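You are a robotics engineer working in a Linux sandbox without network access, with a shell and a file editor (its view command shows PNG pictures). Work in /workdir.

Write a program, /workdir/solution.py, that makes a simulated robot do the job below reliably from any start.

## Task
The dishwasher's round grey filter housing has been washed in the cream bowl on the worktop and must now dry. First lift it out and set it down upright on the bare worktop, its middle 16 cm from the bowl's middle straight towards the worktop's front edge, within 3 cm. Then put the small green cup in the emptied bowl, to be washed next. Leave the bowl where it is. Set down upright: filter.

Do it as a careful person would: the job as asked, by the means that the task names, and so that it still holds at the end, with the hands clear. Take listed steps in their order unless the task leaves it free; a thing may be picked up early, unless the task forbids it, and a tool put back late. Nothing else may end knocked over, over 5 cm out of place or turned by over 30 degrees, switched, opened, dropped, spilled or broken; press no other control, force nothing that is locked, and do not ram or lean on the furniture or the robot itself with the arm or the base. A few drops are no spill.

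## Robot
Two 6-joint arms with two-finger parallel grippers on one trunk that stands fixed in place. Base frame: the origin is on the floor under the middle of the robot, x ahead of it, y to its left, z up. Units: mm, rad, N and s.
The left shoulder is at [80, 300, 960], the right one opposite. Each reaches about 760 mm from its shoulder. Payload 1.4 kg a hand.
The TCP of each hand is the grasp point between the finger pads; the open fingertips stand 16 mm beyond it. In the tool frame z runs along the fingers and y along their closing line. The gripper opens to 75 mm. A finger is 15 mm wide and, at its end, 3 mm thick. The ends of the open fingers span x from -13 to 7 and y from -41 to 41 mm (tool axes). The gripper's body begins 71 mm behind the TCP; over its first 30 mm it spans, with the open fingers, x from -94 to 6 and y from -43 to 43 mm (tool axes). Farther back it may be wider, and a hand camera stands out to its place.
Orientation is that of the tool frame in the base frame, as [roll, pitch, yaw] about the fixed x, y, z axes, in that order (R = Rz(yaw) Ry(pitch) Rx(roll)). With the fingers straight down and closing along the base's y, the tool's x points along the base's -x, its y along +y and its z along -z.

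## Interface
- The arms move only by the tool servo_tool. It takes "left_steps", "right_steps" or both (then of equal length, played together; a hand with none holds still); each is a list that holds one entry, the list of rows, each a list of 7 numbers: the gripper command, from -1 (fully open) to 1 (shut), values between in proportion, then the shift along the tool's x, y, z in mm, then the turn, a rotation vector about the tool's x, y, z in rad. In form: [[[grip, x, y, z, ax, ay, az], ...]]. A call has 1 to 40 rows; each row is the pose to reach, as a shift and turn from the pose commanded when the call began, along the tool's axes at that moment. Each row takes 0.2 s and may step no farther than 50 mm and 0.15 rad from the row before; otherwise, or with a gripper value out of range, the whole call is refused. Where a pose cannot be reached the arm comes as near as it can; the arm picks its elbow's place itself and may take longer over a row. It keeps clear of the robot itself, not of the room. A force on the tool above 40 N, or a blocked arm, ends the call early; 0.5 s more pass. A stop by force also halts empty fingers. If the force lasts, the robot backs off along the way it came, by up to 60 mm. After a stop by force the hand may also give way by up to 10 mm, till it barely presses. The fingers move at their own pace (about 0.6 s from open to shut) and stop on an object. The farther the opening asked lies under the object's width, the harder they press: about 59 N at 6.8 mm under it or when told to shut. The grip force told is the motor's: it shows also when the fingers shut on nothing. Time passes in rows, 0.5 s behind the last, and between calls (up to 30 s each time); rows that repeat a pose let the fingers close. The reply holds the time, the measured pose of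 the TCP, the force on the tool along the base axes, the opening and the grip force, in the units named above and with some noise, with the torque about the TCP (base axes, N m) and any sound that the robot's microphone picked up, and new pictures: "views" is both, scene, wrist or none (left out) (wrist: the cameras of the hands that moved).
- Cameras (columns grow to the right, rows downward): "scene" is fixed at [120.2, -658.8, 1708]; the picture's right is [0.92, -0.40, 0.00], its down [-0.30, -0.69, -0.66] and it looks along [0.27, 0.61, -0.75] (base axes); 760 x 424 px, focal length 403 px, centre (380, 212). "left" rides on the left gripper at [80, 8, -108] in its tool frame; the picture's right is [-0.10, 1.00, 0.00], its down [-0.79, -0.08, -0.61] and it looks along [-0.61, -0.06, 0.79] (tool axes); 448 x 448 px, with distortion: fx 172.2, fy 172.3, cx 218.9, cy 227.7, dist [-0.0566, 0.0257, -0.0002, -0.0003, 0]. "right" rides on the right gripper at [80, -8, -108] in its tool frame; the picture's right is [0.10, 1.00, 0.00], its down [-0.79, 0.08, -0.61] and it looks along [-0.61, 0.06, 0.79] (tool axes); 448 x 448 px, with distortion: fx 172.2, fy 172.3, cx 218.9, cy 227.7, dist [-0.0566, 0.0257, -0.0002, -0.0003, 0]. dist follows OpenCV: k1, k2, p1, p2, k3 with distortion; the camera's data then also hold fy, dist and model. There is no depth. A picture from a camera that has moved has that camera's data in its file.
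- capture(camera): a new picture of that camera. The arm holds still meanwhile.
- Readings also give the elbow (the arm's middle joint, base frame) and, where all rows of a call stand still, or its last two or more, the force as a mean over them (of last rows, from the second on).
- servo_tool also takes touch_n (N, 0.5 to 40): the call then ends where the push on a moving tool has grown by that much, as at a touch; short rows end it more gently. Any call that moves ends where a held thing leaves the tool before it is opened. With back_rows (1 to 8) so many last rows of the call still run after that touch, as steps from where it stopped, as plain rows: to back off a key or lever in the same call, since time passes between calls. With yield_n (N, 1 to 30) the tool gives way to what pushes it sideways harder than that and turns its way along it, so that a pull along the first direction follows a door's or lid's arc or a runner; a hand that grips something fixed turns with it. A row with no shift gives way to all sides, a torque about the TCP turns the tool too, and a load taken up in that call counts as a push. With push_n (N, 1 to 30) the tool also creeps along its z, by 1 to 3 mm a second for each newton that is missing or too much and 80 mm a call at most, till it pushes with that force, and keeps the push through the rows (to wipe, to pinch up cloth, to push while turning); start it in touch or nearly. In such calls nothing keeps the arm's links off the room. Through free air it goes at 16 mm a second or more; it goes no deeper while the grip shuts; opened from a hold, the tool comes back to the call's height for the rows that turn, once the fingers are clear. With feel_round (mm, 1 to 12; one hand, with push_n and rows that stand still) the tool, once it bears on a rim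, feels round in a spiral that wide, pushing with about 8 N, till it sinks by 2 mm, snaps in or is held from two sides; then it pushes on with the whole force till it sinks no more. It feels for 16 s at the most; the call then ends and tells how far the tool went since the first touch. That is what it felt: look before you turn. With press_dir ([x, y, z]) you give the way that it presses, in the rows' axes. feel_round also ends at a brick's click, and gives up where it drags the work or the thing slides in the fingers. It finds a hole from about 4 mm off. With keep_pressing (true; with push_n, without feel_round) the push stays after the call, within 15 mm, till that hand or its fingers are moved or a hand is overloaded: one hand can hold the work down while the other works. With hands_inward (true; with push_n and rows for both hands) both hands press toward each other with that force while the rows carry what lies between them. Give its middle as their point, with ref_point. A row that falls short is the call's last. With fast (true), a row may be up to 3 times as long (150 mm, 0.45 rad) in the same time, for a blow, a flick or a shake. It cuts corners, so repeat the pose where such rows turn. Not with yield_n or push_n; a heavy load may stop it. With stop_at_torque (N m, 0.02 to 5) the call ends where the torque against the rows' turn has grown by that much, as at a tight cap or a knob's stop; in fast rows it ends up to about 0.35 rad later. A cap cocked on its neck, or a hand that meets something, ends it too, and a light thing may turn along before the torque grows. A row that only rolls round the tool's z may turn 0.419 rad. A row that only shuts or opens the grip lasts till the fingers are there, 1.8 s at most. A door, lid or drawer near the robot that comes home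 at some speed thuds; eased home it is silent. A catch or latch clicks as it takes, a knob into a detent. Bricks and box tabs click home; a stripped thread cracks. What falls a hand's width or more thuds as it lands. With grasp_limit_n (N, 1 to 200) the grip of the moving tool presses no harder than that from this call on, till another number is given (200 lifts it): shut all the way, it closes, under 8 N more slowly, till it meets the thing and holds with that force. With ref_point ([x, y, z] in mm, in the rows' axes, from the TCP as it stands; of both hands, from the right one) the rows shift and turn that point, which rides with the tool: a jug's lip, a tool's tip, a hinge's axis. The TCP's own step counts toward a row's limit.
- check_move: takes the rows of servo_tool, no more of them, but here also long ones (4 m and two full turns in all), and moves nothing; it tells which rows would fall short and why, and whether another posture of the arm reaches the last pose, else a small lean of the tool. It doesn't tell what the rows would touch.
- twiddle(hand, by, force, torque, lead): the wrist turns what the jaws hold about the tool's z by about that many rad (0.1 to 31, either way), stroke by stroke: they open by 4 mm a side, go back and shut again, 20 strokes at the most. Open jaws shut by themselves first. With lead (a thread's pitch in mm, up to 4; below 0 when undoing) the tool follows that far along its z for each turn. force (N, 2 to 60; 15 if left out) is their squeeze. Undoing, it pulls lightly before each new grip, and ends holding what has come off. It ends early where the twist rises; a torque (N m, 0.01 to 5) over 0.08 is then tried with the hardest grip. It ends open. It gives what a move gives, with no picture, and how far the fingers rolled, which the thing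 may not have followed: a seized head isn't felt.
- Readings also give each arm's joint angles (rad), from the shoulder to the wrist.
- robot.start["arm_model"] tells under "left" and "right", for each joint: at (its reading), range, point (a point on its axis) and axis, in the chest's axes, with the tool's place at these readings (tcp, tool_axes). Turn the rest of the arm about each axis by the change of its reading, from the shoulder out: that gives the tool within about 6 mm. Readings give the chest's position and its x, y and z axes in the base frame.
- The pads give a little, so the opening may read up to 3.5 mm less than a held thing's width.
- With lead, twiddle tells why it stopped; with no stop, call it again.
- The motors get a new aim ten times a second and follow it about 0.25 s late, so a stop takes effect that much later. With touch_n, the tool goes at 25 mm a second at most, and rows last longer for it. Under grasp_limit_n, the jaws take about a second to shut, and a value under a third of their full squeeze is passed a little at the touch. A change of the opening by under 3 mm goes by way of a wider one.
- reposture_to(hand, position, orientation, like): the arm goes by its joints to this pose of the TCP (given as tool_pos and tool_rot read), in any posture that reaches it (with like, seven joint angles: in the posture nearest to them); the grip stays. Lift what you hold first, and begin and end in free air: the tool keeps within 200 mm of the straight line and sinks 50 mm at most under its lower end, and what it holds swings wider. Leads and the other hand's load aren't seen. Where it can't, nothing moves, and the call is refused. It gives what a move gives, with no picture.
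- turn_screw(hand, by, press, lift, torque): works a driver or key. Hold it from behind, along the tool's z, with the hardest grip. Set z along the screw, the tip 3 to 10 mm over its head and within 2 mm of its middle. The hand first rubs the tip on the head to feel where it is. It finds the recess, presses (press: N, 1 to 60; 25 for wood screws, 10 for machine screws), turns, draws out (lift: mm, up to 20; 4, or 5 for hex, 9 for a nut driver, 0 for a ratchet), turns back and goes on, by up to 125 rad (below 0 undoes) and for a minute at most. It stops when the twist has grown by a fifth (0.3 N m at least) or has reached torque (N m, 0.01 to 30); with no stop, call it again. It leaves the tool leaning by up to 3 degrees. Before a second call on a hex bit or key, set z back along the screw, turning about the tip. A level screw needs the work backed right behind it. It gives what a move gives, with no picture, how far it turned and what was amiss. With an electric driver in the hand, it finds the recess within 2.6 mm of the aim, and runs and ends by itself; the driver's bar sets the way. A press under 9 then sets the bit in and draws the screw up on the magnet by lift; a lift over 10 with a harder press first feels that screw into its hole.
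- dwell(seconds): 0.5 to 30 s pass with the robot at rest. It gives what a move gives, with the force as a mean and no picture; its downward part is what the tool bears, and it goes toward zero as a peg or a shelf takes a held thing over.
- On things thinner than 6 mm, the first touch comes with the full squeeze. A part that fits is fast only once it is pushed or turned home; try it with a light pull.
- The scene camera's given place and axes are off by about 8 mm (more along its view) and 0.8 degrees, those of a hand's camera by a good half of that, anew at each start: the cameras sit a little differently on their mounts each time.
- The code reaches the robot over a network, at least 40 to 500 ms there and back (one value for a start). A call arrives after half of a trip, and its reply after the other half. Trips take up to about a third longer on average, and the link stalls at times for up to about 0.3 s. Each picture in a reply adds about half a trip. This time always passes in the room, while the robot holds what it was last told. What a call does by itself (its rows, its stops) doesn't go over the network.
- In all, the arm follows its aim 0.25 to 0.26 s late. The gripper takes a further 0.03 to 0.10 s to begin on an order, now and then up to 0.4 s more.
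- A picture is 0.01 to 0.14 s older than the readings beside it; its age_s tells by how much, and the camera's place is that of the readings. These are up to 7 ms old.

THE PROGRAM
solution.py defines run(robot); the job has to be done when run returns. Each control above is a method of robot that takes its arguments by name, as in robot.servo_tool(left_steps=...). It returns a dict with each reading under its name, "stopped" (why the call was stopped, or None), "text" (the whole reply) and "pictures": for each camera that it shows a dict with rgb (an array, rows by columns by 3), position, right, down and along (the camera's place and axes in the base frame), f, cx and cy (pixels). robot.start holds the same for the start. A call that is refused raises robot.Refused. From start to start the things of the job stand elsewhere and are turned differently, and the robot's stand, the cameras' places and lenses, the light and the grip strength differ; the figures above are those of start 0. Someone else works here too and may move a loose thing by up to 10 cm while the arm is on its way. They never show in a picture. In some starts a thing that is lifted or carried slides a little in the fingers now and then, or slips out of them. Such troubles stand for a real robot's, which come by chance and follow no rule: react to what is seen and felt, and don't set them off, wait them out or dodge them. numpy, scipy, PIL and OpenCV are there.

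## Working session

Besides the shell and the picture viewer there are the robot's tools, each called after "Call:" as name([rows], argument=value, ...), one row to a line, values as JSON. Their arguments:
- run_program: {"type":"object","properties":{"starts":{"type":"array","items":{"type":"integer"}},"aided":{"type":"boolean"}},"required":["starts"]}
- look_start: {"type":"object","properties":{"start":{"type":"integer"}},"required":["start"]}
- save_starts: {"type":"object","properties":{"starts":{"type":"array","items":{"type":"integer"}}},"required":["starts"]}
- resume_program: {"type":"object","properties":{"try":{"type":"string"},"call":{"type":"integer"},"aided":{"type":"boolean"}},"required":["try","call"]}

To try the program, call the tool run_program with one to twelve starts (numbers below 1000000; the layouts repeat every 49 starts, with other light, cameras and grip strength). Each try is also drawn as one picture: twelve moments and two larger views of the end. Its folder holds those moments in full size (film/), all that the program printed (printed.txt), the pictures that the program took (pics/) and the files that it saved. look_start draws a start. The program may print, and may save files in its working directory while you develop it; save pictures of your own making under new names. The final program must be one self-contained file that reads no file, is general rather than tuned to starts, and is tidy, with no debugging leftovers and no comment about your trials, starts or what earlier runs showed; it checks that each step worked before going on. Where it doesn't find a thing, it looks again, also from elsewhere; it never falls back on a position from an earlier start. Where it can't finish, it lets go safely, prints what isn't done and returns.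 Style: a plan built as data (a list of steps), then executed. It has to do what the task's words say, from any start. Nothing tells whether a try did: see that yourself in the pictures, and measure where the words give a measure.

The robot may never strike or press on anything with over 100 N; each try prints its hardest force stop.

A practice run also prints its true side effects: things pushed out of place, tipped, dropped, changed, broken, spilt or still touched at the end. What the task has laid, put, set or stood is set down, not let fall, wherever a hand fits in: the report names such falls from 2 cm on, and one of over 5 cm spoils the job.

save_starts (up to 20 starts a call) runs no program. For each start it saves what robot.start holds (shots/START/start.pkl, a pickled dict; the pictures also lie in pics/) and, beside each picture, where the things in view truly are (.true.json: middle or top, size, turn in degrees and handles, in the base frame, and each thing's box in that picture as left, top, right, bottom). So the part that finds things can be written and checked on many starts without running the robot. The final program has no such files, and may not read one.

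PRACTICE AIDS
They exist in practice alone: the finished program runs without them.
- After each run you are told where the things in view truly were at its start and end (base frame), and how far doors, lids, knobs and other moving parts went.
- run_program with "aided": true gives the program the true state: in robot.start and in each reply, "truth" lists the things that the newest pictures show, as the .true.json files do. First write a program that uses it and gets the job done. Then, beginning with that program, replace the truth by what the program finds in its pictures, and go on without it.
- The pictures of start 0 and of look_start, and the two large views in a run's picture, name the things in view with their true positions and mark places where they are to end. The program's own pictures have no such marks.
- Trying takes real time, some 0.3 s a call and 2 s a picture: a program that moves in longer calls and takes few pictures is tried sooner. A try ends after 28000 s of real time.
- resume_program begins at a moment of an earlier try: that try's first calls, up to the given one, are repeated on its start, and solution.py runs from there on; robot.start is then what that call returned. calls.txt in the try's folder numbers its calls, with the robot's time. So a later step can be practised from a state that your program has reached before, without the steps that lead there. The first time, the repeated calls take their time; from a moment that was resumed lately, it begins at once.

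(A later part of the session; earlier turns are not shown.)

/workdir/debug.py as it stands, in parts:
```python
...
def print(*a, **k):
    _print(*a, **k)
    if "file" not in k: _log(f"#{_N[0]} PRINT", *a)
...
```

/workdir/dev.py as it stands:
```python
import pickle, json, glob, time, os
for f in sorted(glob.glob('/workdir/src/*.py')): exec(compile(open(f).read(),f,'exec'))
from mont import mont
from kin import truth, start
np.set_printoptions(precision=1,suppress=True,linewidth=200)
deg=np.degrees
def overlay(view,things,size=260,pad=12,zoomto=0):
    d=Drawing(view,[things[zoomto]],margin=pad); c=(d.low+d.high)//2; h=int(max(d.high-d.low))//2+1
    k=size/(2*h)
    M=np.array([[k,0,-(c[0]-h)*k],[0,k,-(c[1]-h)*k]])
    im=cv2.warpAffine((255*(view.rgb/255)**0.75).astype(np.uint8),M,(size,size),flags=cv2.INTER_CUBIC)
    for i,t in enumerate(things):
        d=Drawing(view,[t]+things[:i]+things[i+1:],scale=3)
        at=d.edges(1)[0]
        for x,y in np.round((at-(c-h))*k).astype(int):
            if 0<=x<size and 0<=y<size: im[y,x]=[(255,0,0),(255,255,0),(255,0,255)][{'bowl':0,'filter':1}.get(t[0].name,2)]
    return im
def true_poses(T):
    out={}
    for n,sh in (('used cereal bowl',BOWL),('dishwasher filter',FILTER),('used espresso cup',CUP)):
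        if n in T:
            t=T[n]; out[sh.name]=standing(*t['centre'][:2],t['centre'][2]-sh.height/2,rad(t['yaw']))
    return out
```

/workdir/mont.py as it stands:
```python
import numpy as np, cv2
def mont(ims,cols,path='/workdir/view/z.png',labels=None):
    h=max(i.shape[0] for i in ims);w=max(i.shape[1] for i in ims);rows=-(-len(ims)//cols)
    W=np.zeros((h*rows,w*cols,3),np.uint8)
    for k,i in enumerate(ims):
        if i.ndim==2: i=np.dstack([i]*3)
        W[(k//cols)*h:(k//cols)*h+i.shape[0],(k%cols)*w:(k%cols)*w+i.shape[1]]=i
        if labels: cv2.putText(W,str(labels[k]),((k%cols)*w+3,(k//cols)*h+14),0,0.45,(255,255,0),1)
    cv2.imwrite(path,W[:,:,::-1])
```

```bash
cd /workdir && cat src/c_arm.py src/d_plan.py
```

```text
# ---------------------------------------------------------------- arms

JOINTS = [0, 1, 3, 4, 5, 6]
SHOULDER = np.eye(6)[1]
FRICTION = np.array([3, 11, 3, 3, 4, 4]) / 1000  # how far each joint trails its aim
FULL_OPENING = 75.0


class Setback(Exception):
    """A step didn't work out."""


class Linkage:
    """An arm's kinematics: a swing, three parallel hinges, and a wrist whose two axes meet."""

    def __init__(self, model, chest):
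        self.at, self.limits = np.array(model["at"])[JOINTS], np.array(model["range"])[JOINTS]
        self.points = chest.apply(np.array(model["point"])[JOINTS])
        self.axes = unit(np.array(model["axis"])[JOINTS] @ chest.R.T)
        self.tool = chest @ Pose(np.array(model["tcp"]), from_rotvec(to_rotvec(np.array(model["tool_axes"]).T)))
        self.wrist = self.points[4] + self.axes[4] * ((self.points[5] - self.points[4]) @ self.axes[4])

    def pose(self, angles):
        pose = self.tool
        for point, axis, change in zip(self.points[::-1], self.axes[::-1], (angles - self.at).T[::-1]):
            rotation = turn(axis, change)
            pose = Pose(point - rotation @ point, rotation) @ pose
        return pose

    def solve(self, pose):
        """The joint angles for a pose, and the reach (mm) and joint travel (rad) that are left to spare."""
        base, shoulder, elbow, hinge = self.points[:4]
        vertical, across, _, _, sideways, last = self.axes
        motion = pose @ self.tool.inverse()
        swing = angle_about(vertical, self.wrist - base, motion.apply(self.wrist) - base)
        unswung = turn(vertical, -swing)
        motion = Pose(base - unswung @ base, unswung) @ motion
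        side = np.sign(np.cross(across, last) @ sideways)
        pitch = angle_about(across, sideways, side * np.cross(across, motion.R @ last))
        rest = turn(across, -pitch) @ motion.R
        yaw = angle_about(sideways, last, rest @ last)
        roll = angle_about(last, sideways, turn(sideways, -yaw) @ rest @ sideways)
        span = motion.apply(self.wrist) + turn(across, pitch) @ (hinge - self.wrist) - shoulder
        upper, fore = elbow - shoulder, hinge - elbow
        cosine = (length(span) ** 2 - upper @ upper - fore @ fore) / (2 * length(upper) * length(fore))
        bend = np.arccos(np.clip(cosine, -1, 1)) - angle_about(across, upper, fore)
        lift = angle_about(across, upper + turn(across, bend) @ fore, span)
        angles = self.at + np.stack([swing, lift, bend, pitch - lift - bend, yaw, roll], -1)
        travel = np.minimum(angles - self.limits[:, 0], self.limits[:, 1] - angles).min(-1)
        return angles, length(upper) + length(fore) - length(span), travel


class Arm:
    """One arm. Its poses are true ones: the readings, mended by the error that its camera last saw."""

    def __init__(self, robot, side):
        self.robot, self.side = robot, side
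        chest = Pose(np.array(robot.start["chest position"]), np.array(robot.start["chest axes"]).T)
        self.linkage = Linkage(robot.start["arm_model"][side], chest)
        self.shift, self.twist = np.zeros(3), np.eye(3)
        self.camera_offsets = []
        self.grip = -1.0
        self.read(robot.start)
        self.aim, self.way, self.sag = self.angles, np.zeros(6), np.zeros(6)

    def read(self, reply):
        self.reading = Pose(np.array(reply[f"{self.side}_tool_pos"]),
                            Rotation.from_euler("xyz", reply[f"{self.side}_tool_rot"]).as_matrix())
        self.angles = self.linkage.solve(self.reading)[0]
        self.opening = reply[f"{self.side}_gripper_width"]
        return reply

    def mended(self, pose):
        return Pose(pose.p + self.shift, self.twist @ pose.R)

    def mend(self, correction):
        tool = correction @ self.tool
        self.shift, self.twist = tool.p - self.reading.p, tool.R @ self.reading.R.T

    @property
    def tool(self):
        return self.mended(self.reading)

    @property
    def parts(self):
        return [(fingers(self.opening), self.tool), (PALM, self.tool)]

    def solve(self, pose):
        return self.linkage.solve(Pose(pose.p - self.shift, self.twist.T @ pose.R))

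    def angles_for(self, pose):
        angles, reach, travel = self.solve(pose)
        if reach < 1 or travel < 0.01:
            raise Setback(f"a pose is out of the {self.side} arm's reach")
        return angles

    def send(self, rows, **options):
        reply = self.read(self.robot.servo_tool(**{f"{self.side}_steps": [rows]}, **options))
        if reply["stopped"] or "out of reach" in reply["text"]:
            self.aim, self.way = self.angles, np.zeros(6)
            raise Setback(f"the {self.side} arm stopped short: {reply['stopped'] or 'out of reach'}")
        return reply

    def view(self):
        """A new picture. Where open fingers show in it, they tell how the camera sits on its mount."""
        picture = self.send([[self.grip] + 6 * [0.0]], views="wrist")["pictures"][self.side]
        view = View(picture, self.tool @ self.reading.inverse())
        if self.opening > FULL_OPENING - 3:
            (shape, tool), palm = self.parts
            seen = align(view, shape, tool, [palm], tool, Slack(6, 6, rad(0.3)), (12, 8, 6, 4, 3, 3, 3))
            self.camera_offsets.append((match(view, shape, seen, [palm]), (tool.inverse() @ seen).p))
        clearest = sorted(self.camera_offsets, key=first, reverse=True)[:3]
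        if clearest:
            view.camera = view.camera.shifted(-self.tool.R @ np.median([offset for _, offset in clearest], axis=0))
        return view

    def play(self, aims, pace):
        """Lead the joints through some aims, the tool going pace mm a row at most."""
        path = [self.aim]
        for aim in aims:
            fine = self.linkage.pose(np.linspace(path[-1], aim, 21))
            steps = fine[:-1].inverse() @ fine[1:]
            rows = 20 * max(length(steps.p).max(), 400 * length(to_rotvec(steps.R)).max()) / pace
            path.extend(np.linspace(path[-1], aim, int(rows) + 2)[1:])
        for start in range(0, len(path) - 1, 40):
            poses = self.linkage.pose(np.array(path[start:start + 41]))
            steps = poses[0].inverse() @ poses[1:]
            self.send(np.c_[np.full(len(steps.p), self.grip), steps.p, to_rotvec(steps.R)].tolist())
        self.aim = path[-1]

    def follow(self, waypoints, pace=20):
        """Take the joints through some angles, aiming beyond them by as much as they trail."""
        aims, last = [], self.angles
        for angles in waypoints:
            self.way = np.where(np.abs(angles - last) > 0.0015, np.sign(angles - last), self.way)
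            lead = self.sag + FRICTION * self.way
            aims += [angles + lead] if aims else [last + lead, angles + lead]
            last = angles
        self.play(aims + aims[-1:], pace)
        self.sag = np.clip(self.sag + 0.4 * (last - self.angles), -0.03, 0.03)

    def reach(self, pose, tolerance=2.0, pace=10):
        for _ in range(3):
            self.follow([self.angles_for(pose)], pace)
            if length(self.tool.p - pose.p) < tolerance:
                break
        if length(self.tool.p - pose.p) > tolerance + 6:
            raise Setback(f"something is in the {self.side} hand's way")

    def lower(self, goal):
        """Sink by the shoulder to about some joint angles, till the hand stops following; then stop pressing."""
        down = SHOULDER / flat_distance(self.linkage.pose(goal).p, self.linkage.points[1])
        for height in (34, 24):
            self.follow([goal - height * down], 12)
        if self.reading.p[2] - self.linkage.pose(goal).p[2] > 32:
            raise Setback(f"something is in the {self.side} hand's way")
        lead, heights = self.aim - self.angles, 2 * [self.reading.p[2]]
        for sunk in range(4, 64, 4):
            self.play(2 * [self.aim + 4 * down], 10)
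            heights.append(self.reading.p[2])
            if heights[-3] - heights[-1] < 3 and heights[0] - heights[-1] < sunk - 5.5:
                return self.play(2 * [self.angles + lead], 10)
        raise Setback(f"there is nothing under the {self.side} hand's load")

    def open_to(self, opening):
        self.grip = 1 - 2 * opening / FULL_OPENING
        self.play(2 * [self.aim], 10)

    def release(self, opening):
        self.open_to(opening)
        self.sag = np.zeros(6)

    def withdraw(self, tool, distance):
        """Draw back along the fingers from a pose, easing the lower finger down from what it might lift."""
        way = -tool.R[:, 2] - tool.R[2, 1] * tool.R[:, 1] / 6
        self.follow([self.solve(tool.shifted(way * gone))[0] for gone in (0, distance / 2, distance)], 8)

    def rest_pose(self, swing):
        """The tool drawn back from the worktop and swung outward, as the readings have it."""
        base = self.linkage.points[0]
        azimuth = swing * np.sign(base[1])
        return Pose(np.r_[base[:2], WORKTOP_Z] + turn(UP, azimuth) @ (240, 0, 180), pointing(azimuth, rad(30)))

    def reposture(self, pose):
        self.read(self.robot.reposture_to(hand=self.side, position=pose.p.tolist(),
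                                          orientation=Rotation.from_matrix(pose.R).as_euler("xyz").tolist()))
        self.aim = self.linkage.solve(pose)[0]
        self.way, self.sag = np.sign(self.aim - self.angles), np.zeros(6)


# ---------------------------------------------------------------- choosing grasps and paths

FINGER_TIP, FINGER_ROOT = 16.0, -71.0
# The palm with the wrist, and the camera on its stalk, as boxes in the tool frame.
HAND_BOXES = np.array([[(-94, -55, -200), (8, 55, FINGER_ROOT)], [(8, -24, -135), (97, 24, -102)]])
HAND_POINTS = np.array([point for low, high in HAND_BOXES for point in itertools.product(*np.linspace(low, high, 3).T)]
                       + list(itertools.product((-4, 7), (-40, 0, 40), (-30, FINGER_TIP))))
APPROACH = 35.0
AZIMUTHS = rad(np.arange(0, 360, 10))


def hand_gap(tool, opening, points):
    """How near the hand comes to some points; below 0 where one lies inside it."""
    x, y, z = np.moveaxis(tool.inverse().apply(points).astype(np.float32), -1, 0)
    thick, back = (np.interp(z, FINGER[:, 0], FINGER[:, k]) for k in (1, 2))
    gaps = []
    for low, high in [((back, opening / 2, FINGER_ROOT), (7, opening / 2 + thick, FINGER_TIP)), *HAND_BOXES]:
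        beyond = [np.maximum(a - value, value - b) for value, a, b in zip((x, np.abs(y), z), low, high)]
        outside = np.sqrt(sum(np.maximum(part, 0) ** 2 for part in beyond))
        gaps.append((outside + np.minimum(np.maximum.reduce(beyond), 0)).min(-1))
    return np.min(gaps, axis=0)


class Handling:
    """The ways to hold a thing: tool poses [azimuth, style] in its own frame, each with a cost."""

    def __init__(self, shape, styles, azimuths, opening, width, leans):
        self.shape, self.opening, self.width, self.leans = shape, opening, width, leans
        self.grasps = Pose(np.zeros(3), turn(UP, AZIMUTHS[:, None])) @ styles
        self.costs = np.full(self.grasps.p.shape[:2], np.inf)
        self.costs[azimuths] = np.exp(-(hand_gap(self.grasps[azimuths], opening, shape.corners) - 5) / 1.5) / 2


def by_the_bar():
    tilt, roll, slant = combinations(rad(np.arange(0, 56, 5)), rad([-90, 90]), rad(np.arange(-10, 51, 10)))
    styles = Pose(UP * BAR_HEIGHT, pointing(0, tilt) @ turn(UP, roll) @ turn(Y_AXIS, -slant)).backed(2)
    return Handling(FILTER, styles, np.abs(np.cos(AZIMUTHS)) < 0.01, 24.0, 2 * BAR_RADIUS, rad([0]))


def by_the_sides():
    tilt = rad(np.arange(15, 66, 5))
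    styles = Pose(np.tile(UP * 45, (len(tilt), 1)), pointing(0, tilt))
    return Handling(CUP, styles, AZIMUTHS >= 0, FULL_OPENING, 2 * CUP.radius, rad([0, 5, 10, 15, 20]))


def by_the_sides_lying():
    tilt, roll = combinations(rad(np.arange(25, 126, 10)), rad([0, 180]))
    styles = Pose(np.tile(UP * 43, (len(tilt), 1)), pointing(0, tilt) @ turn(UP, roll)).backed(3)
    return Handling(CUP, styles, AZIMUTHS >= 0, FULL_OPENING, 2 * CUP.radius, rad(np.arange(-120, 121, 10)))


HANDLING = {FILTER: by_the_bar(), CUP: by_the_sides()}
FALLEN_HANDLING = {**HANDLING, CUP: by_the_sides_lying()}


@dataclass(frozen=True)
class Move:
    """One carry: the arm, its tool's pose in the thing's frame, and the thing's pose when let go."""
    cost: float
    arm: Arm
    grasp: Pose
    place: Pose


def cheapest(moves):
    return min((move for move in moves if move and move.cost < np.inf), key=lambda move: move.cost, default=None)


def pose_costs(arm, tools, opening, obstacles, costs=0.0):
    """How awkward each tool pose is to reach and leave, by the room that joints and hand have left."""
    ways = [tools, tools.backed(APPROACH)]
    for way in ways:
        angles, reach, travel = arm.solve(way)
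        costs = costs + np.where((reach > 3) & (travel > 0.03), np.exp(-reach / 10) + np.exp(-travel / 0.06), np.inf)
        costs += 0.1 * (angles[..., 4] - np.pi / 2) ** 2 + 0.002 * (angles[..., 5] - arm.angles[5]) ** 2
        costs += np.exp(-(way.apply(HAND_POINTS)[..., 2].min(-1) - WORKTOP_Z - 4) / 6)
    for way, (shape, pose) in itertools.product(ways, obstacles):
        near = (costs < 3) & (flat_distance(way.p, pose.p) < 280)
        costs[near] += np.exp(-(hand_gap(way[near], opening, pose.apply(shape.corners)) - 3) / 6) / 2
    return np.where(costs < 3, costs, np.inf)


def leaning(shape, pose, grasp, lean):
    """A held thing's pose, tipped about its middle so that the tool lies flatter by lean."""
    rotation = pose.R @ turn(grasp.R[..., 1], -lean)
    return Pose(pose.apply(shape.middle) - rotation @ shape.middle, rotation)


def lean_cost(lean):
    return np.minimum((lean / rad(25)) ** 2, 1.2)


def place_costs(arm, handling, spot, obstacles, costs=0.0):
    """The cost of letting go on a spot, by the hand's azimuth and style."""
    return np.min([pose_costs(arm, leaning(handling.shape, standing(*spot), handling.grasps, lean) @ handling.grasps,
                              handling.opening, obstacles, costs + lean_cost(lean)) for lean in handling.leans], axis=0)


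def by_yaw(costs):
    """Costs [hand's azimuth, style] as [thing's yaw, azimuth in its frame, style]."""
    steps = np.arange(len(AZIMUTHS))
    return costs[np.add.outer(steps, steps) % len(steps)]


def best_move(arms, handling, pose, targets, obstacles):
    """The cheapest carry to one of some (spot, further cost by the thing's yaw there) targets."""
    moves, turning = [], 0.02 * wrap(AZIMUTHS - pose.yaw) ** 2
    for arm in arms:
        picks = pose_costs(arm, pose @ handling.grasps, handling.opening, obstacles, handling.costs)
        for spot, further in targets if picks.min() < np.inf else []:
            places = place_costs(arm, handling, spot, obstacles, np.where(picks.min(0) < np.inf, 0, np.inf))
            costs = picks + by_yaw(places) + (turning + further)[:, None, None]
            yaw, *grasp = np.unravel_index(np.argmin(costs), costs.shape)
            moves.append(Move(costs.min(), arm, handling.grasps[tuple(grasp)], standing(*spot, AZIMUTHS[yaw])))
    return cheapest(moves)


def halt_targets(arms, handling, spot, halts, obstacles):
    """Spots where the thing could be set down on its way, each with the cost of going on from there."""
    endings = [place_costs(arm, handling, spot, obstacles).min(0) + handling.costs for arm in arms]
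    targets = []
    for halt in halts:
        tools = standing(*halt) @ handling.grasps
        onward = [by_yaw(pose_costs(arm, tools, handling.opening, obstacles)) + ending
                  for arm, ending in zip(arms, endings)]
        targets.append((halt, np.min(onward, axis=(0, 2, 3)) + 0.4))
    return sorted(targets, key=lambda target: np.sort(target[1])[:12].mean())[:12]


def best_place(arm, handling, grasp, place, obstacles):
    """The cheapest pose near a planned one to let go of a thing as it now lies in the hand."""
    spin, lean = combinations(rad(np.arange(-40, 41, 5)), handling.leans)
    places = leaning(handling.shape, place.spun(spin), grasp, lean)
    costs = pose_costs(arm, places @ grasp, handling.opening, obstacles, lean_cost(lean) + spin ** 2)
    if costs.min() == np.inf:
        raise Setback(f"the {handling.shape.name} can't be set down as it is held")
    return places[np.argmin(costs)]


def headroom(arm, path, points, obstacles, margin):
    """The least shoulder lift that keeps some points of the tool frame above everything along a path."""
    for lift in np.arange(0, 0.7, 0.01):
        swept = arm.mended(arm.linkage.pose(path - lift * SHOULDER)).apply(points)
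        floor = np.full(swept.shape[:-1], WORKTOP_Z)
        for shape, pose in obstacles:
            corners, middle = pose.apply(shape.corners), pose.apply(shape.middle)
            over = flat_distance(swept, middle) < flat_distance(corners, middle).max() + margin
            floor[over] = floor[over].clip(corners[:, 2].max())
        if (swept[..., 2] > floor + margin).all():
            break
    return lift * SHOULDER


def travel(arm, goal, points, obstacles, margin, pace):
    """Go up as far as needed and across to above some joint angles."""
    lift = headroom(arm, np.linspace(arm.angles, goal, 25), points, obstacles, margin)
    arm.follow([arm.angles - lift, goal - lift], pace)
```

```bash
cd /workdir && cat src/e_job.py debug.py build.sh tr.sh t6.py
```

```text
# ---------------------------------------------------------------- keeping track of things

WORK_AREA, WORK_RADIUS, FARTHEST_X = standing(550, 30), 420.0, 860.0
REST_SWING = rad(40)
FALLEN_LEAN = rad(12)
FAR_DOUBT, NEAR_DOUBT = 45.0, 20.0  # how far off a hand may be before and after its first look


class Room:
    """The arms, and where the things were last seen."""

    def __init__(self, robot):
        self.robot = robot
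        self.arms = [Arm(robot, side) for side in ("left", "right")]
        self.poses = {}
        self.overview = None

    def others(self, *shapes):
        return [(shape, pose) for shape, pose in self.poses.items() if shape not in shapes]

    def in_bowl(self, shape):
        return shape is not BOWL and flat_distance(self.poses[shape].apply(shape.middle), self.poses[BOWL].p) < 55

    def rest(self, arm, swing=REST_SWING):
        pose = arm.rest_pose(swing)
        goal = arm.linkage.solve(pose)[0]
        if self.poses and np.abs(goal - arm.angles).max() > 0.05:
            travel(arm, goal, HAND_POINTS, self.others(), 35, 40)
        arm.reposture(pose)

    def views(self):
        """Pictures of the worktop from ever other places, each with how far off its camera may be."""
        for swing in (REST_SWING, 0, -REST_SWING / 2):
            for arm in self.arms:
                self.rest(arm, swing)
            self.overview = View(self.robot.capture(camera="scene")["pictures"]["scene"])
            yield self.overview, Slack(40, 5, rad(1), np.inf)
            for arm in self.arms if swing <= 0 else []:
                yield arm.view(), Slack(60, 20, rad(4), np.inf)

    def guesses(self, shape):
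        """Where to look on the worktop, and how far around: near where a thing was, and then all over."""
        if shape in self.poses:
            yield standing(*self.poses[shape].p[:2]), 130
        yield WORK_AREA, WORK_RADIUS

    def find_bowl(self, view, slack):
        models = [BOWL.holding(FILTER, standing(0, 0, FILTER_SEAT)), BOWL]
        for guess, radius in self.guesses(BOWL):
            fit, pose = max((search(view, model, guess, [], radius, slack) for model in models), key=first)
            if fit > FAIR_MATCH and pose.p[0] < FARTHEST_X:
                return standing(*pose.p[:2])

    def find(self, view, shape, found, slack):
        """Look for a thing in the bowl and then on the worktop, standing or fallen."""
        bowl, others = found[BOWL], list(found.items())
        if shape is CUP and share_in_bowl(view, bowl, [GREEN]) > 0.025:
            return bowl.shifted(UP * CUP_SEAT)
        guesses = list(self.guesses(shape))
        if shape is FILTER and share_in_bowl(view, bowl, [MESH, FRAME]) > 0.1:
            guesses.insert(0, (bowl.shifted(UP * FILTER_SEAT), 20))
        for guess, radius in guesses:
            fit, pose = search(view, shape, guess, others, radius, slack)
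            pose = standing(*pose.p[:2], guess.p[2], pose.yaw)
            if 0.1 < fit < CLEAR_MATCH:
                fallen = search_fallen(view, shape, pose.apply(shape.middle), others, slack, guess.p[2] > WORKTOP_Z)
                fit, pose = max((fit, pose), (fallen[0] - 0.08, fallen[1]), key=first)
            if fit > FAIR_MATCH and pose.p[0] < FARTHEST_X:
                return pose

    def survey(self):
        """Draw the hands back and find all the things anew."""
        found = {}
        for view, slack in self.views():
            for shape in (BOWL, FILTER, CUP):
                if shape not in found and (shape is BOWL or BOWL in found):
                    pose = self.find_bowl(view, slack) if shape is BOWL else self.find(view, shape, found, slack)
                    if pose is not None:
                        found[shape] = pose
            if len(found) == 3:
                break
        else:
            raise Setback("not found: " + ", ".join(s.name for s in (BOWL, FILTER, CUP) if s not in found))
        self.poses = found
        for arm in self.arms:
            self.rest(arm)

    def sight(self, arm, shape, view, doubt, held=()):
        """Find a thing in a hand's picture. What differs from where it was is the arm's error, unless it has moved.

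        held lists the (shape, pose) in the hand. Returns whether the thing has moved.
        """
        base, carried = BOWL if self.in_bowl(shape) else shape, dict(held)
        group = [base] + [s for s in (FILTER, CUP) if base is BOWL and s not in carried and self.in_bowl(s)]
        model, known = base, self.poses[base]
        for member in group[1:]:
            model = model.holding(member, known.inverse() @ self.poses[member])
        others = arm.parts + list(held) + self.others(*group, *carried)
        fallen = known.lean > FALLEN_LEAN
        slack = Slack(doubt, 0.7 * doubt, rad(10 if fallen else 1.5 + doubt / 12), rad(30) * (doubt > NEAR_DOUBT))
        fit, seen = search(view, model, known, others, doubt, slack)
        if fit < CLEAR_MATCH:
            fit, seen = max((fit, seen), search(view, model, known, others, 130, slack), key=first)
        if fit < FAIR_MATCH:
            raise Setback(f"the {shape.name} isn't in the {arm.side} hand's picture")
        rotation = seen.R if fallen else least_turn(seen.R[:, 2], known.R[:, 2]) @ seen.R
        offset = (seen.apply(base.middle) - known.apply(base.middle)) * (1, 1, 0)
        moved = length(offset) > doubt
        pose = Pose(known.apply(base.middle) + moved * offset - rotation @ base.middle, rotation)
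        for member in group:
            self.poses[member] = pose @ known.inverse() @ self.poses[member]
        correction = pose @ seen.inverse()
        arm.mend(correction)
        view.camera = correction @ view.camera
        if shape is not base:
            others, pose, slack = arm.parts + self.others(shape), self.poses[shape], Slack(8, 3, rad(6), rad(45))
            pose = align(view, shape, pose, others, pose, slack)
            self.poses[shape] = spin_to_handle(view, shape, pose, others, slack)
        return moved

    def bare_spots(self, shape):
        """Spots between a thing and the bowl, off the worktop's edge, with nothing but wood near them."""
        here, bowl = self.poses[shape].p, self.poses[BOWL].p
        front = min(here[0], bowl[0] - FILTER_DISTANCE) + 25
        low, high = sorted((here[1], bowl[1]))
        spots = np.c_[tuple(combinations(np.arange(front, front + 200, 40), np.arange(low - 40, high + 60, 40), [WORKTOP_Z]))]
        around = np.concatenate([radius * turn(UP, AZIMUTHS)[..., 0] for radius in (12, 24, 36, 48)])
        for spot in spots:
            taken = any(flat_distance(spot, pose.p) < other.radius + 85 for other, pose in self.others(shape))
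            if not taken and self.overview.shows(spot):
                seen = sample(self.overview.colour[..., :4], self.overview.project(spot + around)[0][None])
                if seen[..., [WOOD, CREAM]].sum(-1).mean() > 0.93:
                    yield spot


# ---------------------------------------------------------------- carrying one thing

BOWL_LOOKOUT = 100.0


class Carry:
    """Taking a thing to a spot given from the bowl, or to a halt on the way there. Each step checks itself."""

    def __init__(self, room, shape, offset):
        self.room, self.shape, self.offset = room, shape, offset
        self.handling = (FALLEN_HANDLING if room.poses[shape].lean > FALLEN_LEAN else HANDLING)[shape]
        self.move = self.grasp = self.origin = None

    @property
    def arm(self):
        return self.move.arm

    @property
    def obstacles(self):
        return self.room.others(self.shape)

    @property
    def target(self):
        return self.room.poses[BOWL].p + self.offset

    @property
    def wanted_tool(self):
        return self.room.poses[self.shape] @ self.move.grasp

    @property
    def held(self):
        return self.arm.tool @ self.grasp.inverse()

    @property
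    def placing_tool(self):
        return best_place(self.arm, self.handling, self.grasp, self.move.place, self.obstacles) @ self.grasp

    def choose(self, arms=None):
        room, shape, arms = self.room, self.shape, arms or self.room.arms
        move = best_move(arms, self.handling, room.poses[shape], [(self.target, 0)], self.obstacles)
        if move is None or move.cost > 1.1:
            halts = halt_targets(room.arms, HANDLING[shape], self.target, room.bare_spots(shape), self.obstacles)
            move = cheapest([move, best_move(arms, self.handling, room.poses[shape], halts, self.obstacles)])
        if move is None:
            raise Setback(f"no hand can take the {shape.name} to its place")
        self.move = move

    def look_from_above(self):
        """Hover high over the thing, look, and choose anew, till the hand hovers over the grasp that it will take."""
        arm = self.arm
        arm.open_to(FULL_OPENING)
        for look in range(4):
            aimed, things = self.wanted_tool, self.room.others()
            goal = arm.angles_for(aimed.backed(APPROACH))
            goal = goal - headroom(arm, goal[None], HAND_POINTS, things, 50)
            travel(arm, goal, HAND_POINTS, things, 35, 40)
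            arm.follow([goal])
            self.room.sight(arm, self.shape, arm.view(), FAR_DOUBT)
            if look == 0 or not is_near(aimed, self.wanted_tool, 10, rad(8)):
                self.choose([arm])
            if is_near(aimed, self.wanted_tool, 20, rad(23)):
                return
        raise Setback(f"the {self.shape.name} isn't found twice in one place")

    def close_in(self):
        """Near the thing along the fingers, looking again at each stop."""
        arm = self.arm
        arm.open_to(self.handling.opening)
        for distance, rise in ((APPROACH + 10, 15), (APPROACH - 5, 0)):
            for _ in range(3):
                arm.reach(self.wanted_tool.backed(distance).shifted(UP * rise), 2 + rise / 4)
                before = self.wanted_tool.inverse() @ arm.tool
                if self.room.sight(arm, self.shape, arm.view(), NEAR_DOUBT):
                    raise Setback(f"the {self.shape.name} has been moved")
                if length((self.wanted_tool.inverse() @ arm.tool).p - before.p) < 4 + rise:
                    break
        for distance in (APPROACH / 2, 0):
            arm.reach(self.wanted_tool.backed(distance), 2.5, 6)

    def grip(self):
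        self.arm.open_to(0)
        self.check_hold()
        self.grasp, self.origin = self.room.poses[self.shape].inverse() @ self.arm.tool, self.arm.angles

    def check_hold(self):
        if not -5.5 < self.arm.opening - self.handling.width < 6:
            raise Setback(f"the {self.shape.name} isn't in the fingers: they are {self.arm.opening:.0f} mm apart")

    def look_at_load(self):
        """See how the thing lies in the hand. Returns the picture."""
        arm, view = self.arm, self.arm.view()
        seen = align(view, self.shape, self.held, arm.parts + self.obstacles, self.held, Slack(8, 8, rad(6)))
        self.grasp = seen.inverse() @ arm.tool
        return view

    def carry_to(self, goal):
        points = np.r_[HAND_POINTS, self.grasp.inverse().apply(self.shape.corners[::5])]
        travel(self.arm, goal, points, self.obstacles, 25, 20)
        self.check_hold()

    def bring(self):
        """Lift the thing clear and take it near its place, to where the hand's camera can see the bowl."""
        tool, bowl = self.placing_tool, self.room.poses[BOWL]
        short = max(BOWL_LOOKOUT - flat_distance(tool.p, bowl.p), 0)
        self.carry_to(self.arm.angles_for(tool.shifted(short * (0.6 * UP - unit(tool.R[:, 2] * (1, 1, 0))))))
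        view = self.look_at_load()
        if flat_distance(self.move.place.p, self.target) < 1:
            self.room.sight(self.arm, BOWL, view, FAR_DOUBT, [(self.shape, self.held)])
            self.move = replace(self.move, place=replace(self.move.place, p=self.target))

    def set_down(self):
        goal = self.arm.angles_for(self.placing_tool)
        self.carry_to(goal)
        self.arm.lower(goal)
        self.check_hold()

    def let_go(self):
        """Open, centre the fingers on the thing as it has settled, draw them back, and see that it stays."""
        arm, shape, grasp = self.arm, self.shape, self.grasp
        arm.release(max(opening for opening in np.arange(self.handling.opening, FULL_OPENING + 1, 2)
                        if opening == self.handling.opening or hand_gap(grasp, opening, shape.corners) > 4))
        self.look_at_load()
        stood = self.room.poses[shape] = self.held
        self.grasp = None
        aside = arm.tool.inverse().apply(stood.apply(self.move.grasp.p))[1]
        tool = arm.tool.shifted(np.clip(aside, -10, 10) * arm.tool.R[:, 1])
        for _ in range(3):
            arm.withdraw(tool, APPROACH)
            fit, seen = search(arm.view(), shape, stood, arm.parts + self.obstacles, 40, Slack(20, 20, rad(8)))
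            if fit < FAIR_MATCH or length(seen.apply(grasp.p) - arm.tool.p) > APPROACH / 2:
                return
            tool = tool.shifted(-4 * UP)
        raise Setback(f"the {shape.name} clings to the fingers")

    def put_back(self):
        """Set what the hand still holds down where it came from."""
        if self.grasp is not None:
            self.arm.open_to(0)
            if self.arm.opening < 2.5:
                self.grasp = None
            else:
                self.carry_to(self.origin)
                self.arm.lower(self.origin)

    def free_hand(self):
        if self.grasp is not None:
            self.let_go()
        elif self.move is not None:
            self.arm.release(max(self.handling.opening, self.arm.opening))
            self.arm.withdraw(self.arm.tool, APPROACH)


# ---------------------------------------------------------------- the plan

FILTER_DISTANCE = 160.0
ROUNDS = 9


@dataclass(frozen=True)
class Goal:
    """A thing is to stand at an offset from the bowl, within a tolerance; steps are how it gets there."""
    words: str
    shape: Shape
    offset: np.ndarray
    tolerance: float
    steps: list

    def is_met(self, poses):
        pose = poses[self.shape]
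        return pose.lean < FALLEN_LEAN and flat_distance(pose.p, poses[BOWL].p + self.offset) < self.tolerance


CARRY_STEPS = [Carry.choose, Carry.look_from_above, Carry.close_in, Carry.grip, Carry.bring, Carry.set_down,
               Carry.let_go]
RECOVERY_STEPS = [Carry.put_back, Carry.free_hand]
PLAN = [
    Goal("stand the filter on the worktop in front of the bowl", FILTER, -FILTER_DISTANCE * X_AXIS, 18, CARRY_STEPS),
    Goal("put the cup in the bowl", CUP, CUP_SEAT * UP, 40, CARRY_STEPS),
]


def run(robot):
    room, pending = Room(robot), PLAN
    for round_number in range(ROUNDS + 1):
        carry = None
        try:
            room.survey()
            pending = [goal for goal in PLAN if not goal.is_met(room.poses)]
            if not pending or round_number == ROUNDS:
                break
            carry = Carry(room, pending[0].shape, pending[0].offset)
            for step in pending[0].steps:
                step(carry)
        except (Setback, robot.Refused) as setback:
            print(f"Setback: {setback}")
            if carry is None:
                break
            for step in RECOVERY_STEPS:
                with contextlib.suppress(Setback, robot.Refused):
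                    step(carry)
    print("\n".join(f"Not done: {goal.words}" for goal in pending) or "Done.")


# ======================================================================== development logging
import pickle as _pk, time as _tm, traceback as _tb
np.set_printoptions(precision=1, suppress=True, linewidth=220)
_L = open("trace.txt", "w"); _N = [0]; _IMS = []; _REC = []; _T = {}
def _log(*a):
    print(*a, file=_L); _L.flush()
def _lean(R): return np.degrees(to_rotvec(least_turn(UP, R[:, 2])))[:2]
def _ps(p): return f"{p.p} lean{_lean(p.R)} yaw{np.degrees(p.yaw):.0f}"
def _overlay(view, things, label, size=300):
    d = Drawing(view, things[:1], margin=14); c = (d.low + d.high) // 2; h = int(max(d.high - d.low)) // 2 + 1; k = size / (2 * h)
    im = cv2.warpAffine((255 * (view.rgb / 255) ** 0.75).astype(np.uint8), np.array([[k, 0, -(c[0] - h) * k], [0, k, -(c[1] - h) * k]]), (size, size), flags=cv2.INTER_CUBIC)
    for i, t in enumerate(things):
        if t[0].name == "palm": continue
        for x, y in np.round((Drawing(view, [t] + things[:i] + things[i + 1:], scale=3).edges(2)[0] - (c - h)) * k).astype(int):
            if 0 <= x < size and 0 <= y < size: im[y, x] = {"bowl": (255, 0, 0), "filter": (255, 255, 0), "cup": (255, 0, 255)}.get(t[0].name, (0, 255, 255))
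    cv2.putText(im, f"{_N[0]} {label}", (3, 14), 0, 0.45, (255, 255, 0), 1); _IMS.append(im)
class _Proxy:
    def __init__(s, r): s.r = r; s.start = r.start; s.Refused = r.Refused
    def __getattr__(s, n):
        f = getattr(s.r, n)
        def g(**k):
            o = f(**k); _N[0] += 1; _T["last"] = o
            if o.get("stopped") or "out of reach" in o["text"] or "sound" in o["text"] or "heard" in o["text"]:
                _log(f"  #{_N[0]} !!", o.get("stopped"), [l for l in o["text"].split("\n") if not l.startswith(("left_", "right_", "chest", "left j", "right j"))])
            if "truth" in o and o.get("pictures"):
                _log(f"  #{_N[0]} truth", [(t["name"].split()[-1], t["centre"], t.get("yaw"), t.get("tilt")) for t in o["truth"] if t["name"].split()[-1] in ("filter", "bowl", "cup")])
            return o
        return g
def _wrap(owner, name, after):
    f = owner[name] if isinstance(owner, dict) else getattr(owner, name)
    def g(*a, **k):
        r = f(*a, **k); after(r, *a, **k); return r
    g.__name__ = name
    owner.__setitem__(name, g) if isinstance(owner, dict) else setattr(owner, name, g)
    return g
def _after_search(r, view, shape, guess, others, radius, slack):
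    if radius in (15, 35): return
    _log(f"  #{_N[0]} search {shape.name} r{radius:.0f} fit {r[0]:.2f} d{r[1].apply(shape.middle) - guess.apply(shape.middle)} {_ps(r[1])}")
_wrap(globals(), "search", _after_search)
def _after_play(r, a, aims, pace):
    cmd = a.linkage.pose(a.aim)
    _log(f"  #{_N[0]} {a.side[0]} t{_T['last']['clock']} at {a.tool.p} cmd-read {cmd.p - a.reading.p} sag {1000 * a.sag} w{a.opening} F{_T['last'][a.side + '_force']}")
_wrap(Arm, "play", _after_play)
_wrap(Arm, "reach", lambda r, a, pose, *x: _log(f"     reach err {a.tool.p - pose.p} {np.degrees(to_rotvec(a.tool.R @ pose.R.T))}"))
_wrap(Arm, "view", lambda r, a: a.opening > 72 and _log(f"  #{_N[0]} mount {a.camera_offsets[-1][0]:.2f} {a.camera_offsets[-1][1]}"))
def _after_sight(r, room, arm, shape, view, doubt, held=()):
    hidden = dict(held)
    _log(f"  #{_N[0]} sight {shape.name} moved {r} shift {arm.shift} twist {np.degrees(to_rotvec(arm.twist))} {_ps(room.poses[shape])}")
    _overlay(view, [(shape, room.poses[shape])] + arm.parts + room.others(shape, *hidden) + list(hidden.items()), "sight")
_wrap(Room, "sight", _after_sight)
def _after_survey(r, room):
    _log(f"#{_N[0]} SURVEY", {s.name: _ps(p) for s, p in room.poses.items()})
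    _overlay(room.overview, room.others(), "survey")
_wrap(Room, "survey", _after_survey)
def _after_choose(r, c, arms=None):
    t = c.wanted_tool; p = c.move.place @ c.move.grasp
    f = lambda t: f"az{np.degrees(np.arctan2(t.R[1, 2], t.R[0, 2])):.0f} t{np.degrees(np.arccos(-t.R[2, 2])):.0f} r{c.arm.solve(t)[1]:.0f}"
    _log(f"  choose {c.shape.name} {c.arm.side} cost {c.move.cost:.2f} {f(t)} -> {f(p)} place {_ps(c.move.place)}")
_wrap(Carry, "choose", _after_choose)
def _after_grasp(view, c):
    g = c.grasp.inverse(); h = c.arm.tool @ g
    _log(f"  #{_N[0]} in hand {g.apply(c.shape.middle)} planned {c.move.grasp.inverse().apply(c.shape.middle)} turn {np.degrees(to_rotvec(g.R @ c.move.grasp.R))} {_ps(h)}")
    _overlay(view, [(c.shape, h)] + c.arm.parts, "held")
_wrap(Carry, "look_at_load", _after_grasp)
_wrap(Arm, "withdraw", lambda r, a, tool, d: _log(f"  #{_N[0]} withdrawn w{a.opening}, end err {tool.inverse().apply(a.tool.p)} from {tool.p}"))
def _step(f):
    def g(c):
        _log(f"#{_N[0]} STEP {f.__name__} cpu {_tm.process_time():.0f}"); return getattr(Carry, f.__name__)(c)
    return g
RECOVERY_STEPS[:] = [_step(f) for f in RECOVERY_STEPS]
CARRY_STEPS[:] = [_step(f) for f in CARRY_STEPS]
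_print = print
def print(*a, **k):
    _print(*a, **k)
    if "file" not in k: _log(f"#{_N[0]} PRINT", *a)
_run = run
def run(robot):
    try:
        _run(_Proxy(robot))
    except Exception:
        _log(_tb.format_exc()); _print(_tb.format_exc()[-900:])
    finally:
        n = len(_IMS); W = np.zeros((-(-n // 6) * 300 or 1, 1800, 3), np.uint8)
        for i, im in enumerate(_IMS): W[i // 6 * 300:i // 6 * 300 + 300, i % 6 * 300:i % 6 * 300 + 300] = im
        cv2.imwrite("fits.jpg", W[:, :, ::-1])
#!/bin/sh
cd /workdir
if [ "$1" = final ]; then cat src/*.py > solution.py; else cat src/*.py debug.py > solution.py; fi
python -c "import ast;ast.parse(open('/workdir/solution.py').read())"; wc -l solution.py
#!/bin/sh
# compact trace: tr.sh run start [from] [to]
awk -v a=${3:-0} -v b=${4:-9999} '{ if (match($0,/#[0-9]+/)) n=substr($0,RSTART+1,RLENGTH-1)+0; if (n>=a && n<=b) print }' runs/$1_start$2/trace.txt | sed -e 's/\.[0-9]\([] ,]\)/\1/g; s/  */ /g; s/\[ /[/g; s/lean\[-*0\. -*0\. *\]//g; s/ cpu [0-9]*//' | cut -c1-210
from dev import *
import re,sys,ast
class R: pass
def load(f):
    j=json.load(open(f[:-3]+'json')); j['rgb']=cv2.imread(f)[:,:,::-1]; return j
def truths(d):
    return [ast.literal_eval(l.split('truth',1)[1].strip()) for l in open(d+'/trace.txt') if ' truth [' in l]
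if __name__=='__main__':
  np.set_printoptions(precision=0)
  for d in sys.argv[1:]:
    s=int(d.split('start')[1]); r=R(); r.start=start(s%49)
    T={t[0]:t[1:] for t in truths(d)[-1]}
    for t in truths(d)[::-1]:
        for u in t: T.setdefault(u[0],u[1:])
    room=Room(r); v=room.overview=View(load(sorted(glob.glob(d+'/pics/*scene.png'))[-1])); t0=time.time()
    sl=Slack(40,5,rad(1),np.inf); found={BOWL:room.find_bowl(v,sl)}
    out=f"{d[5:]} green {share_in_bowl(v,found[BOWL],[GREEN]):.3f} grey {share_in_bowl(v,found[BOWL],[MESH,FRAME]):.2f}"
    e=found[BOWL].apply(BOWL.middle)-T['bowl'][0]
    for sh in (FILTER,CUP):
        p=room.find(v,sh,found,sl)
        if p is not None:
            out+=f" | {sh.name} {p.apply(sh.middle)-T[sh.name][0]-e} lean {deg(p.lean):.0f}/{T[sh.name][2]} m{match(v,sh,p,list(found.items())):.2f}"; found[sh]=p
        else: out+=f" | {sh.name} NONE {T[sh.name]}"
    print(out,f"{time.time()-t0:.1f}s")
```

```bash
cd /workdir && cat dev.py && ls runs && ls runs/014_start3 runs/014_start3/pics | head -60 && tail -5 runs/014_start3/trace.txt | cut -c1-300
```

```text
import pickle, json, glob, time, os
for f in sorted(glob.glob('/workdir/src/*.py')): exec(compile(open(f).read(),f,'exec'))
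from mont import mont
from kin import truth, start
np.set_printoptions(precision=1,suppress=True,linewidth=200)
deg=np.degrees
def overlay(view,things,size=260,pad=12,zoomto=0):
    d=Drawing(view,[things[zoomto]],margin=pad); c=(d.low+d.high)//2; h=int(max(d.high-d.low))//2+1
    k=size/(2*h)
    M=np.array([[k,0,-(c[0]-h)*k],[0,k,-(c[1]-h)*k]])
    im=cv2.warpAffine((255*(view.rgb/255)**0.75).astype(np.uint8),M,(size,size),flags=cv2.INTER_CUBIC)
    for i,t in enumerate(things):
        d=Drawing(view,[t]+things[:i]+things[i+1:],scale=3)
        at=d.edges(1)[0]
        for x,y in np.round((at-(c-h))*k).astype(int):
            if 0<=x<size and 0<=y<size: im[y,x]=[(255,0,0),(255,255,0),(255,0,255)][{'bowl':0,'filter':1}.get(t[0].name,2)]
    return im
def true_poses(T):
    out={}
    for n,sh in (('used cereal bowl',BOWL),('dishwasher filter',FILTER),('used espresso cup',CUP)):
        if n in T:
            t=T[n]; out[sh.name]=standing(*t['centre'][:2],t['centre'][2]-sh.height/2,rad(t['yaw']))
    return out
002_start1
004_start33
005_start0
005_start29
005_start33
005_start4
006_start0
006_start22
007_start22
008_start22
009_start22
010_start22
011_start22
012_start13
012_start22
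012_start5
013_start0
013_start1
013_start2
013_start22
014_start10
014_start11
014_start12
014_start13
014_start2
014_start3
014_start4
014_start5
014_start6
014_start7
014_start8
014_start9
runs/014_start3:
calls.txt
film
film.png
fits.jpg
pics
printed.txt
solution.py
trace.txt

runs/014_start3/pics:
000_left.json
000_left.png
000_right.json
000_right.png
000_scene.json
000_scene.png
003_scene.json
003_scene.png
010_left.json
010_left.png
014_left.json
014_left.png
017_left.json
017_left.png
025_left.json
025_left.png
041_left.json
041_left.png
044_left.json
044_left.png
049_scene.json
049_scene.png
056_left.json
056_left.png
060_left.json
060_left.png
062_left.json
062_left.png
072_left.json
072_left.png
081_left.json
081_left.png
083_left.json
083_left.png
088_scene.json
088_scene.png
094_scene.json
094_scene.png
102_scene.json
102_scene.png
108_scene.json
108_scene.png
109_left.json
109_left.png
110_right.json
110_right.png
120_left.json
120_left.png
127_scene.json
  #204 search cup r420 fit 0.43 d[211.7  74.8  -0.4] [761.7 104.8 909.6] lean[0.1 0. ] yaw-139
  #205 l t432.1 at [ 269.7  454.6 1100.8] cmd-read [-1.9 -0.1 -0.3] sag [0. 0. 0. 0. 0. 0.] w74.4 F[1.6, 0.6, -0.1]
  #207 r t436.0 at [ 245.1 -455.  1087.4] cmd-read [-0.8 -1.7 -0.5] sag [0. 0. 0. 0. 0. 0.] w75.0 F[1.7, -1.3, 2.1]
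#208 SURVEY {'bowl': '[640.  161.3 910. ] lean[0. 0.] yaw0', 'filter': '[483.5 157.7 910. ] lean[0. 0.] yaw-100', 'cup': '[761.7 104.8 910. ] lean[0. 0.] yaw-139'}
#208 PRINT Not done: put the cup in the bowl
```

```bash
cd /workdir && python - <<'E'
import cv2,glob,numpy as np
ims=[]
for d in ['013_start0','014_start12','014_start3','014_start11']:
    f=sorted(glob.glob(f'runs/{d}/pics/*scene.png'))[-1]; print(f)
    im=cv2.imread(f); cv2.putText(im,d,(5,20),0,0.7,(0,255,255),2); ims.append(im)
cv2.imwrite('view/m.png',np.vstack([np.hstack(ims[:2]),np.hstack(ims[2:])]))
E
```

```text
runs/013_start0/pics/099_scene.png
runs/014_start12/pics/243_scene.png
runs/014_start3/pics/234_scene.png
runs/014_start11/pics/136_scene.png
```

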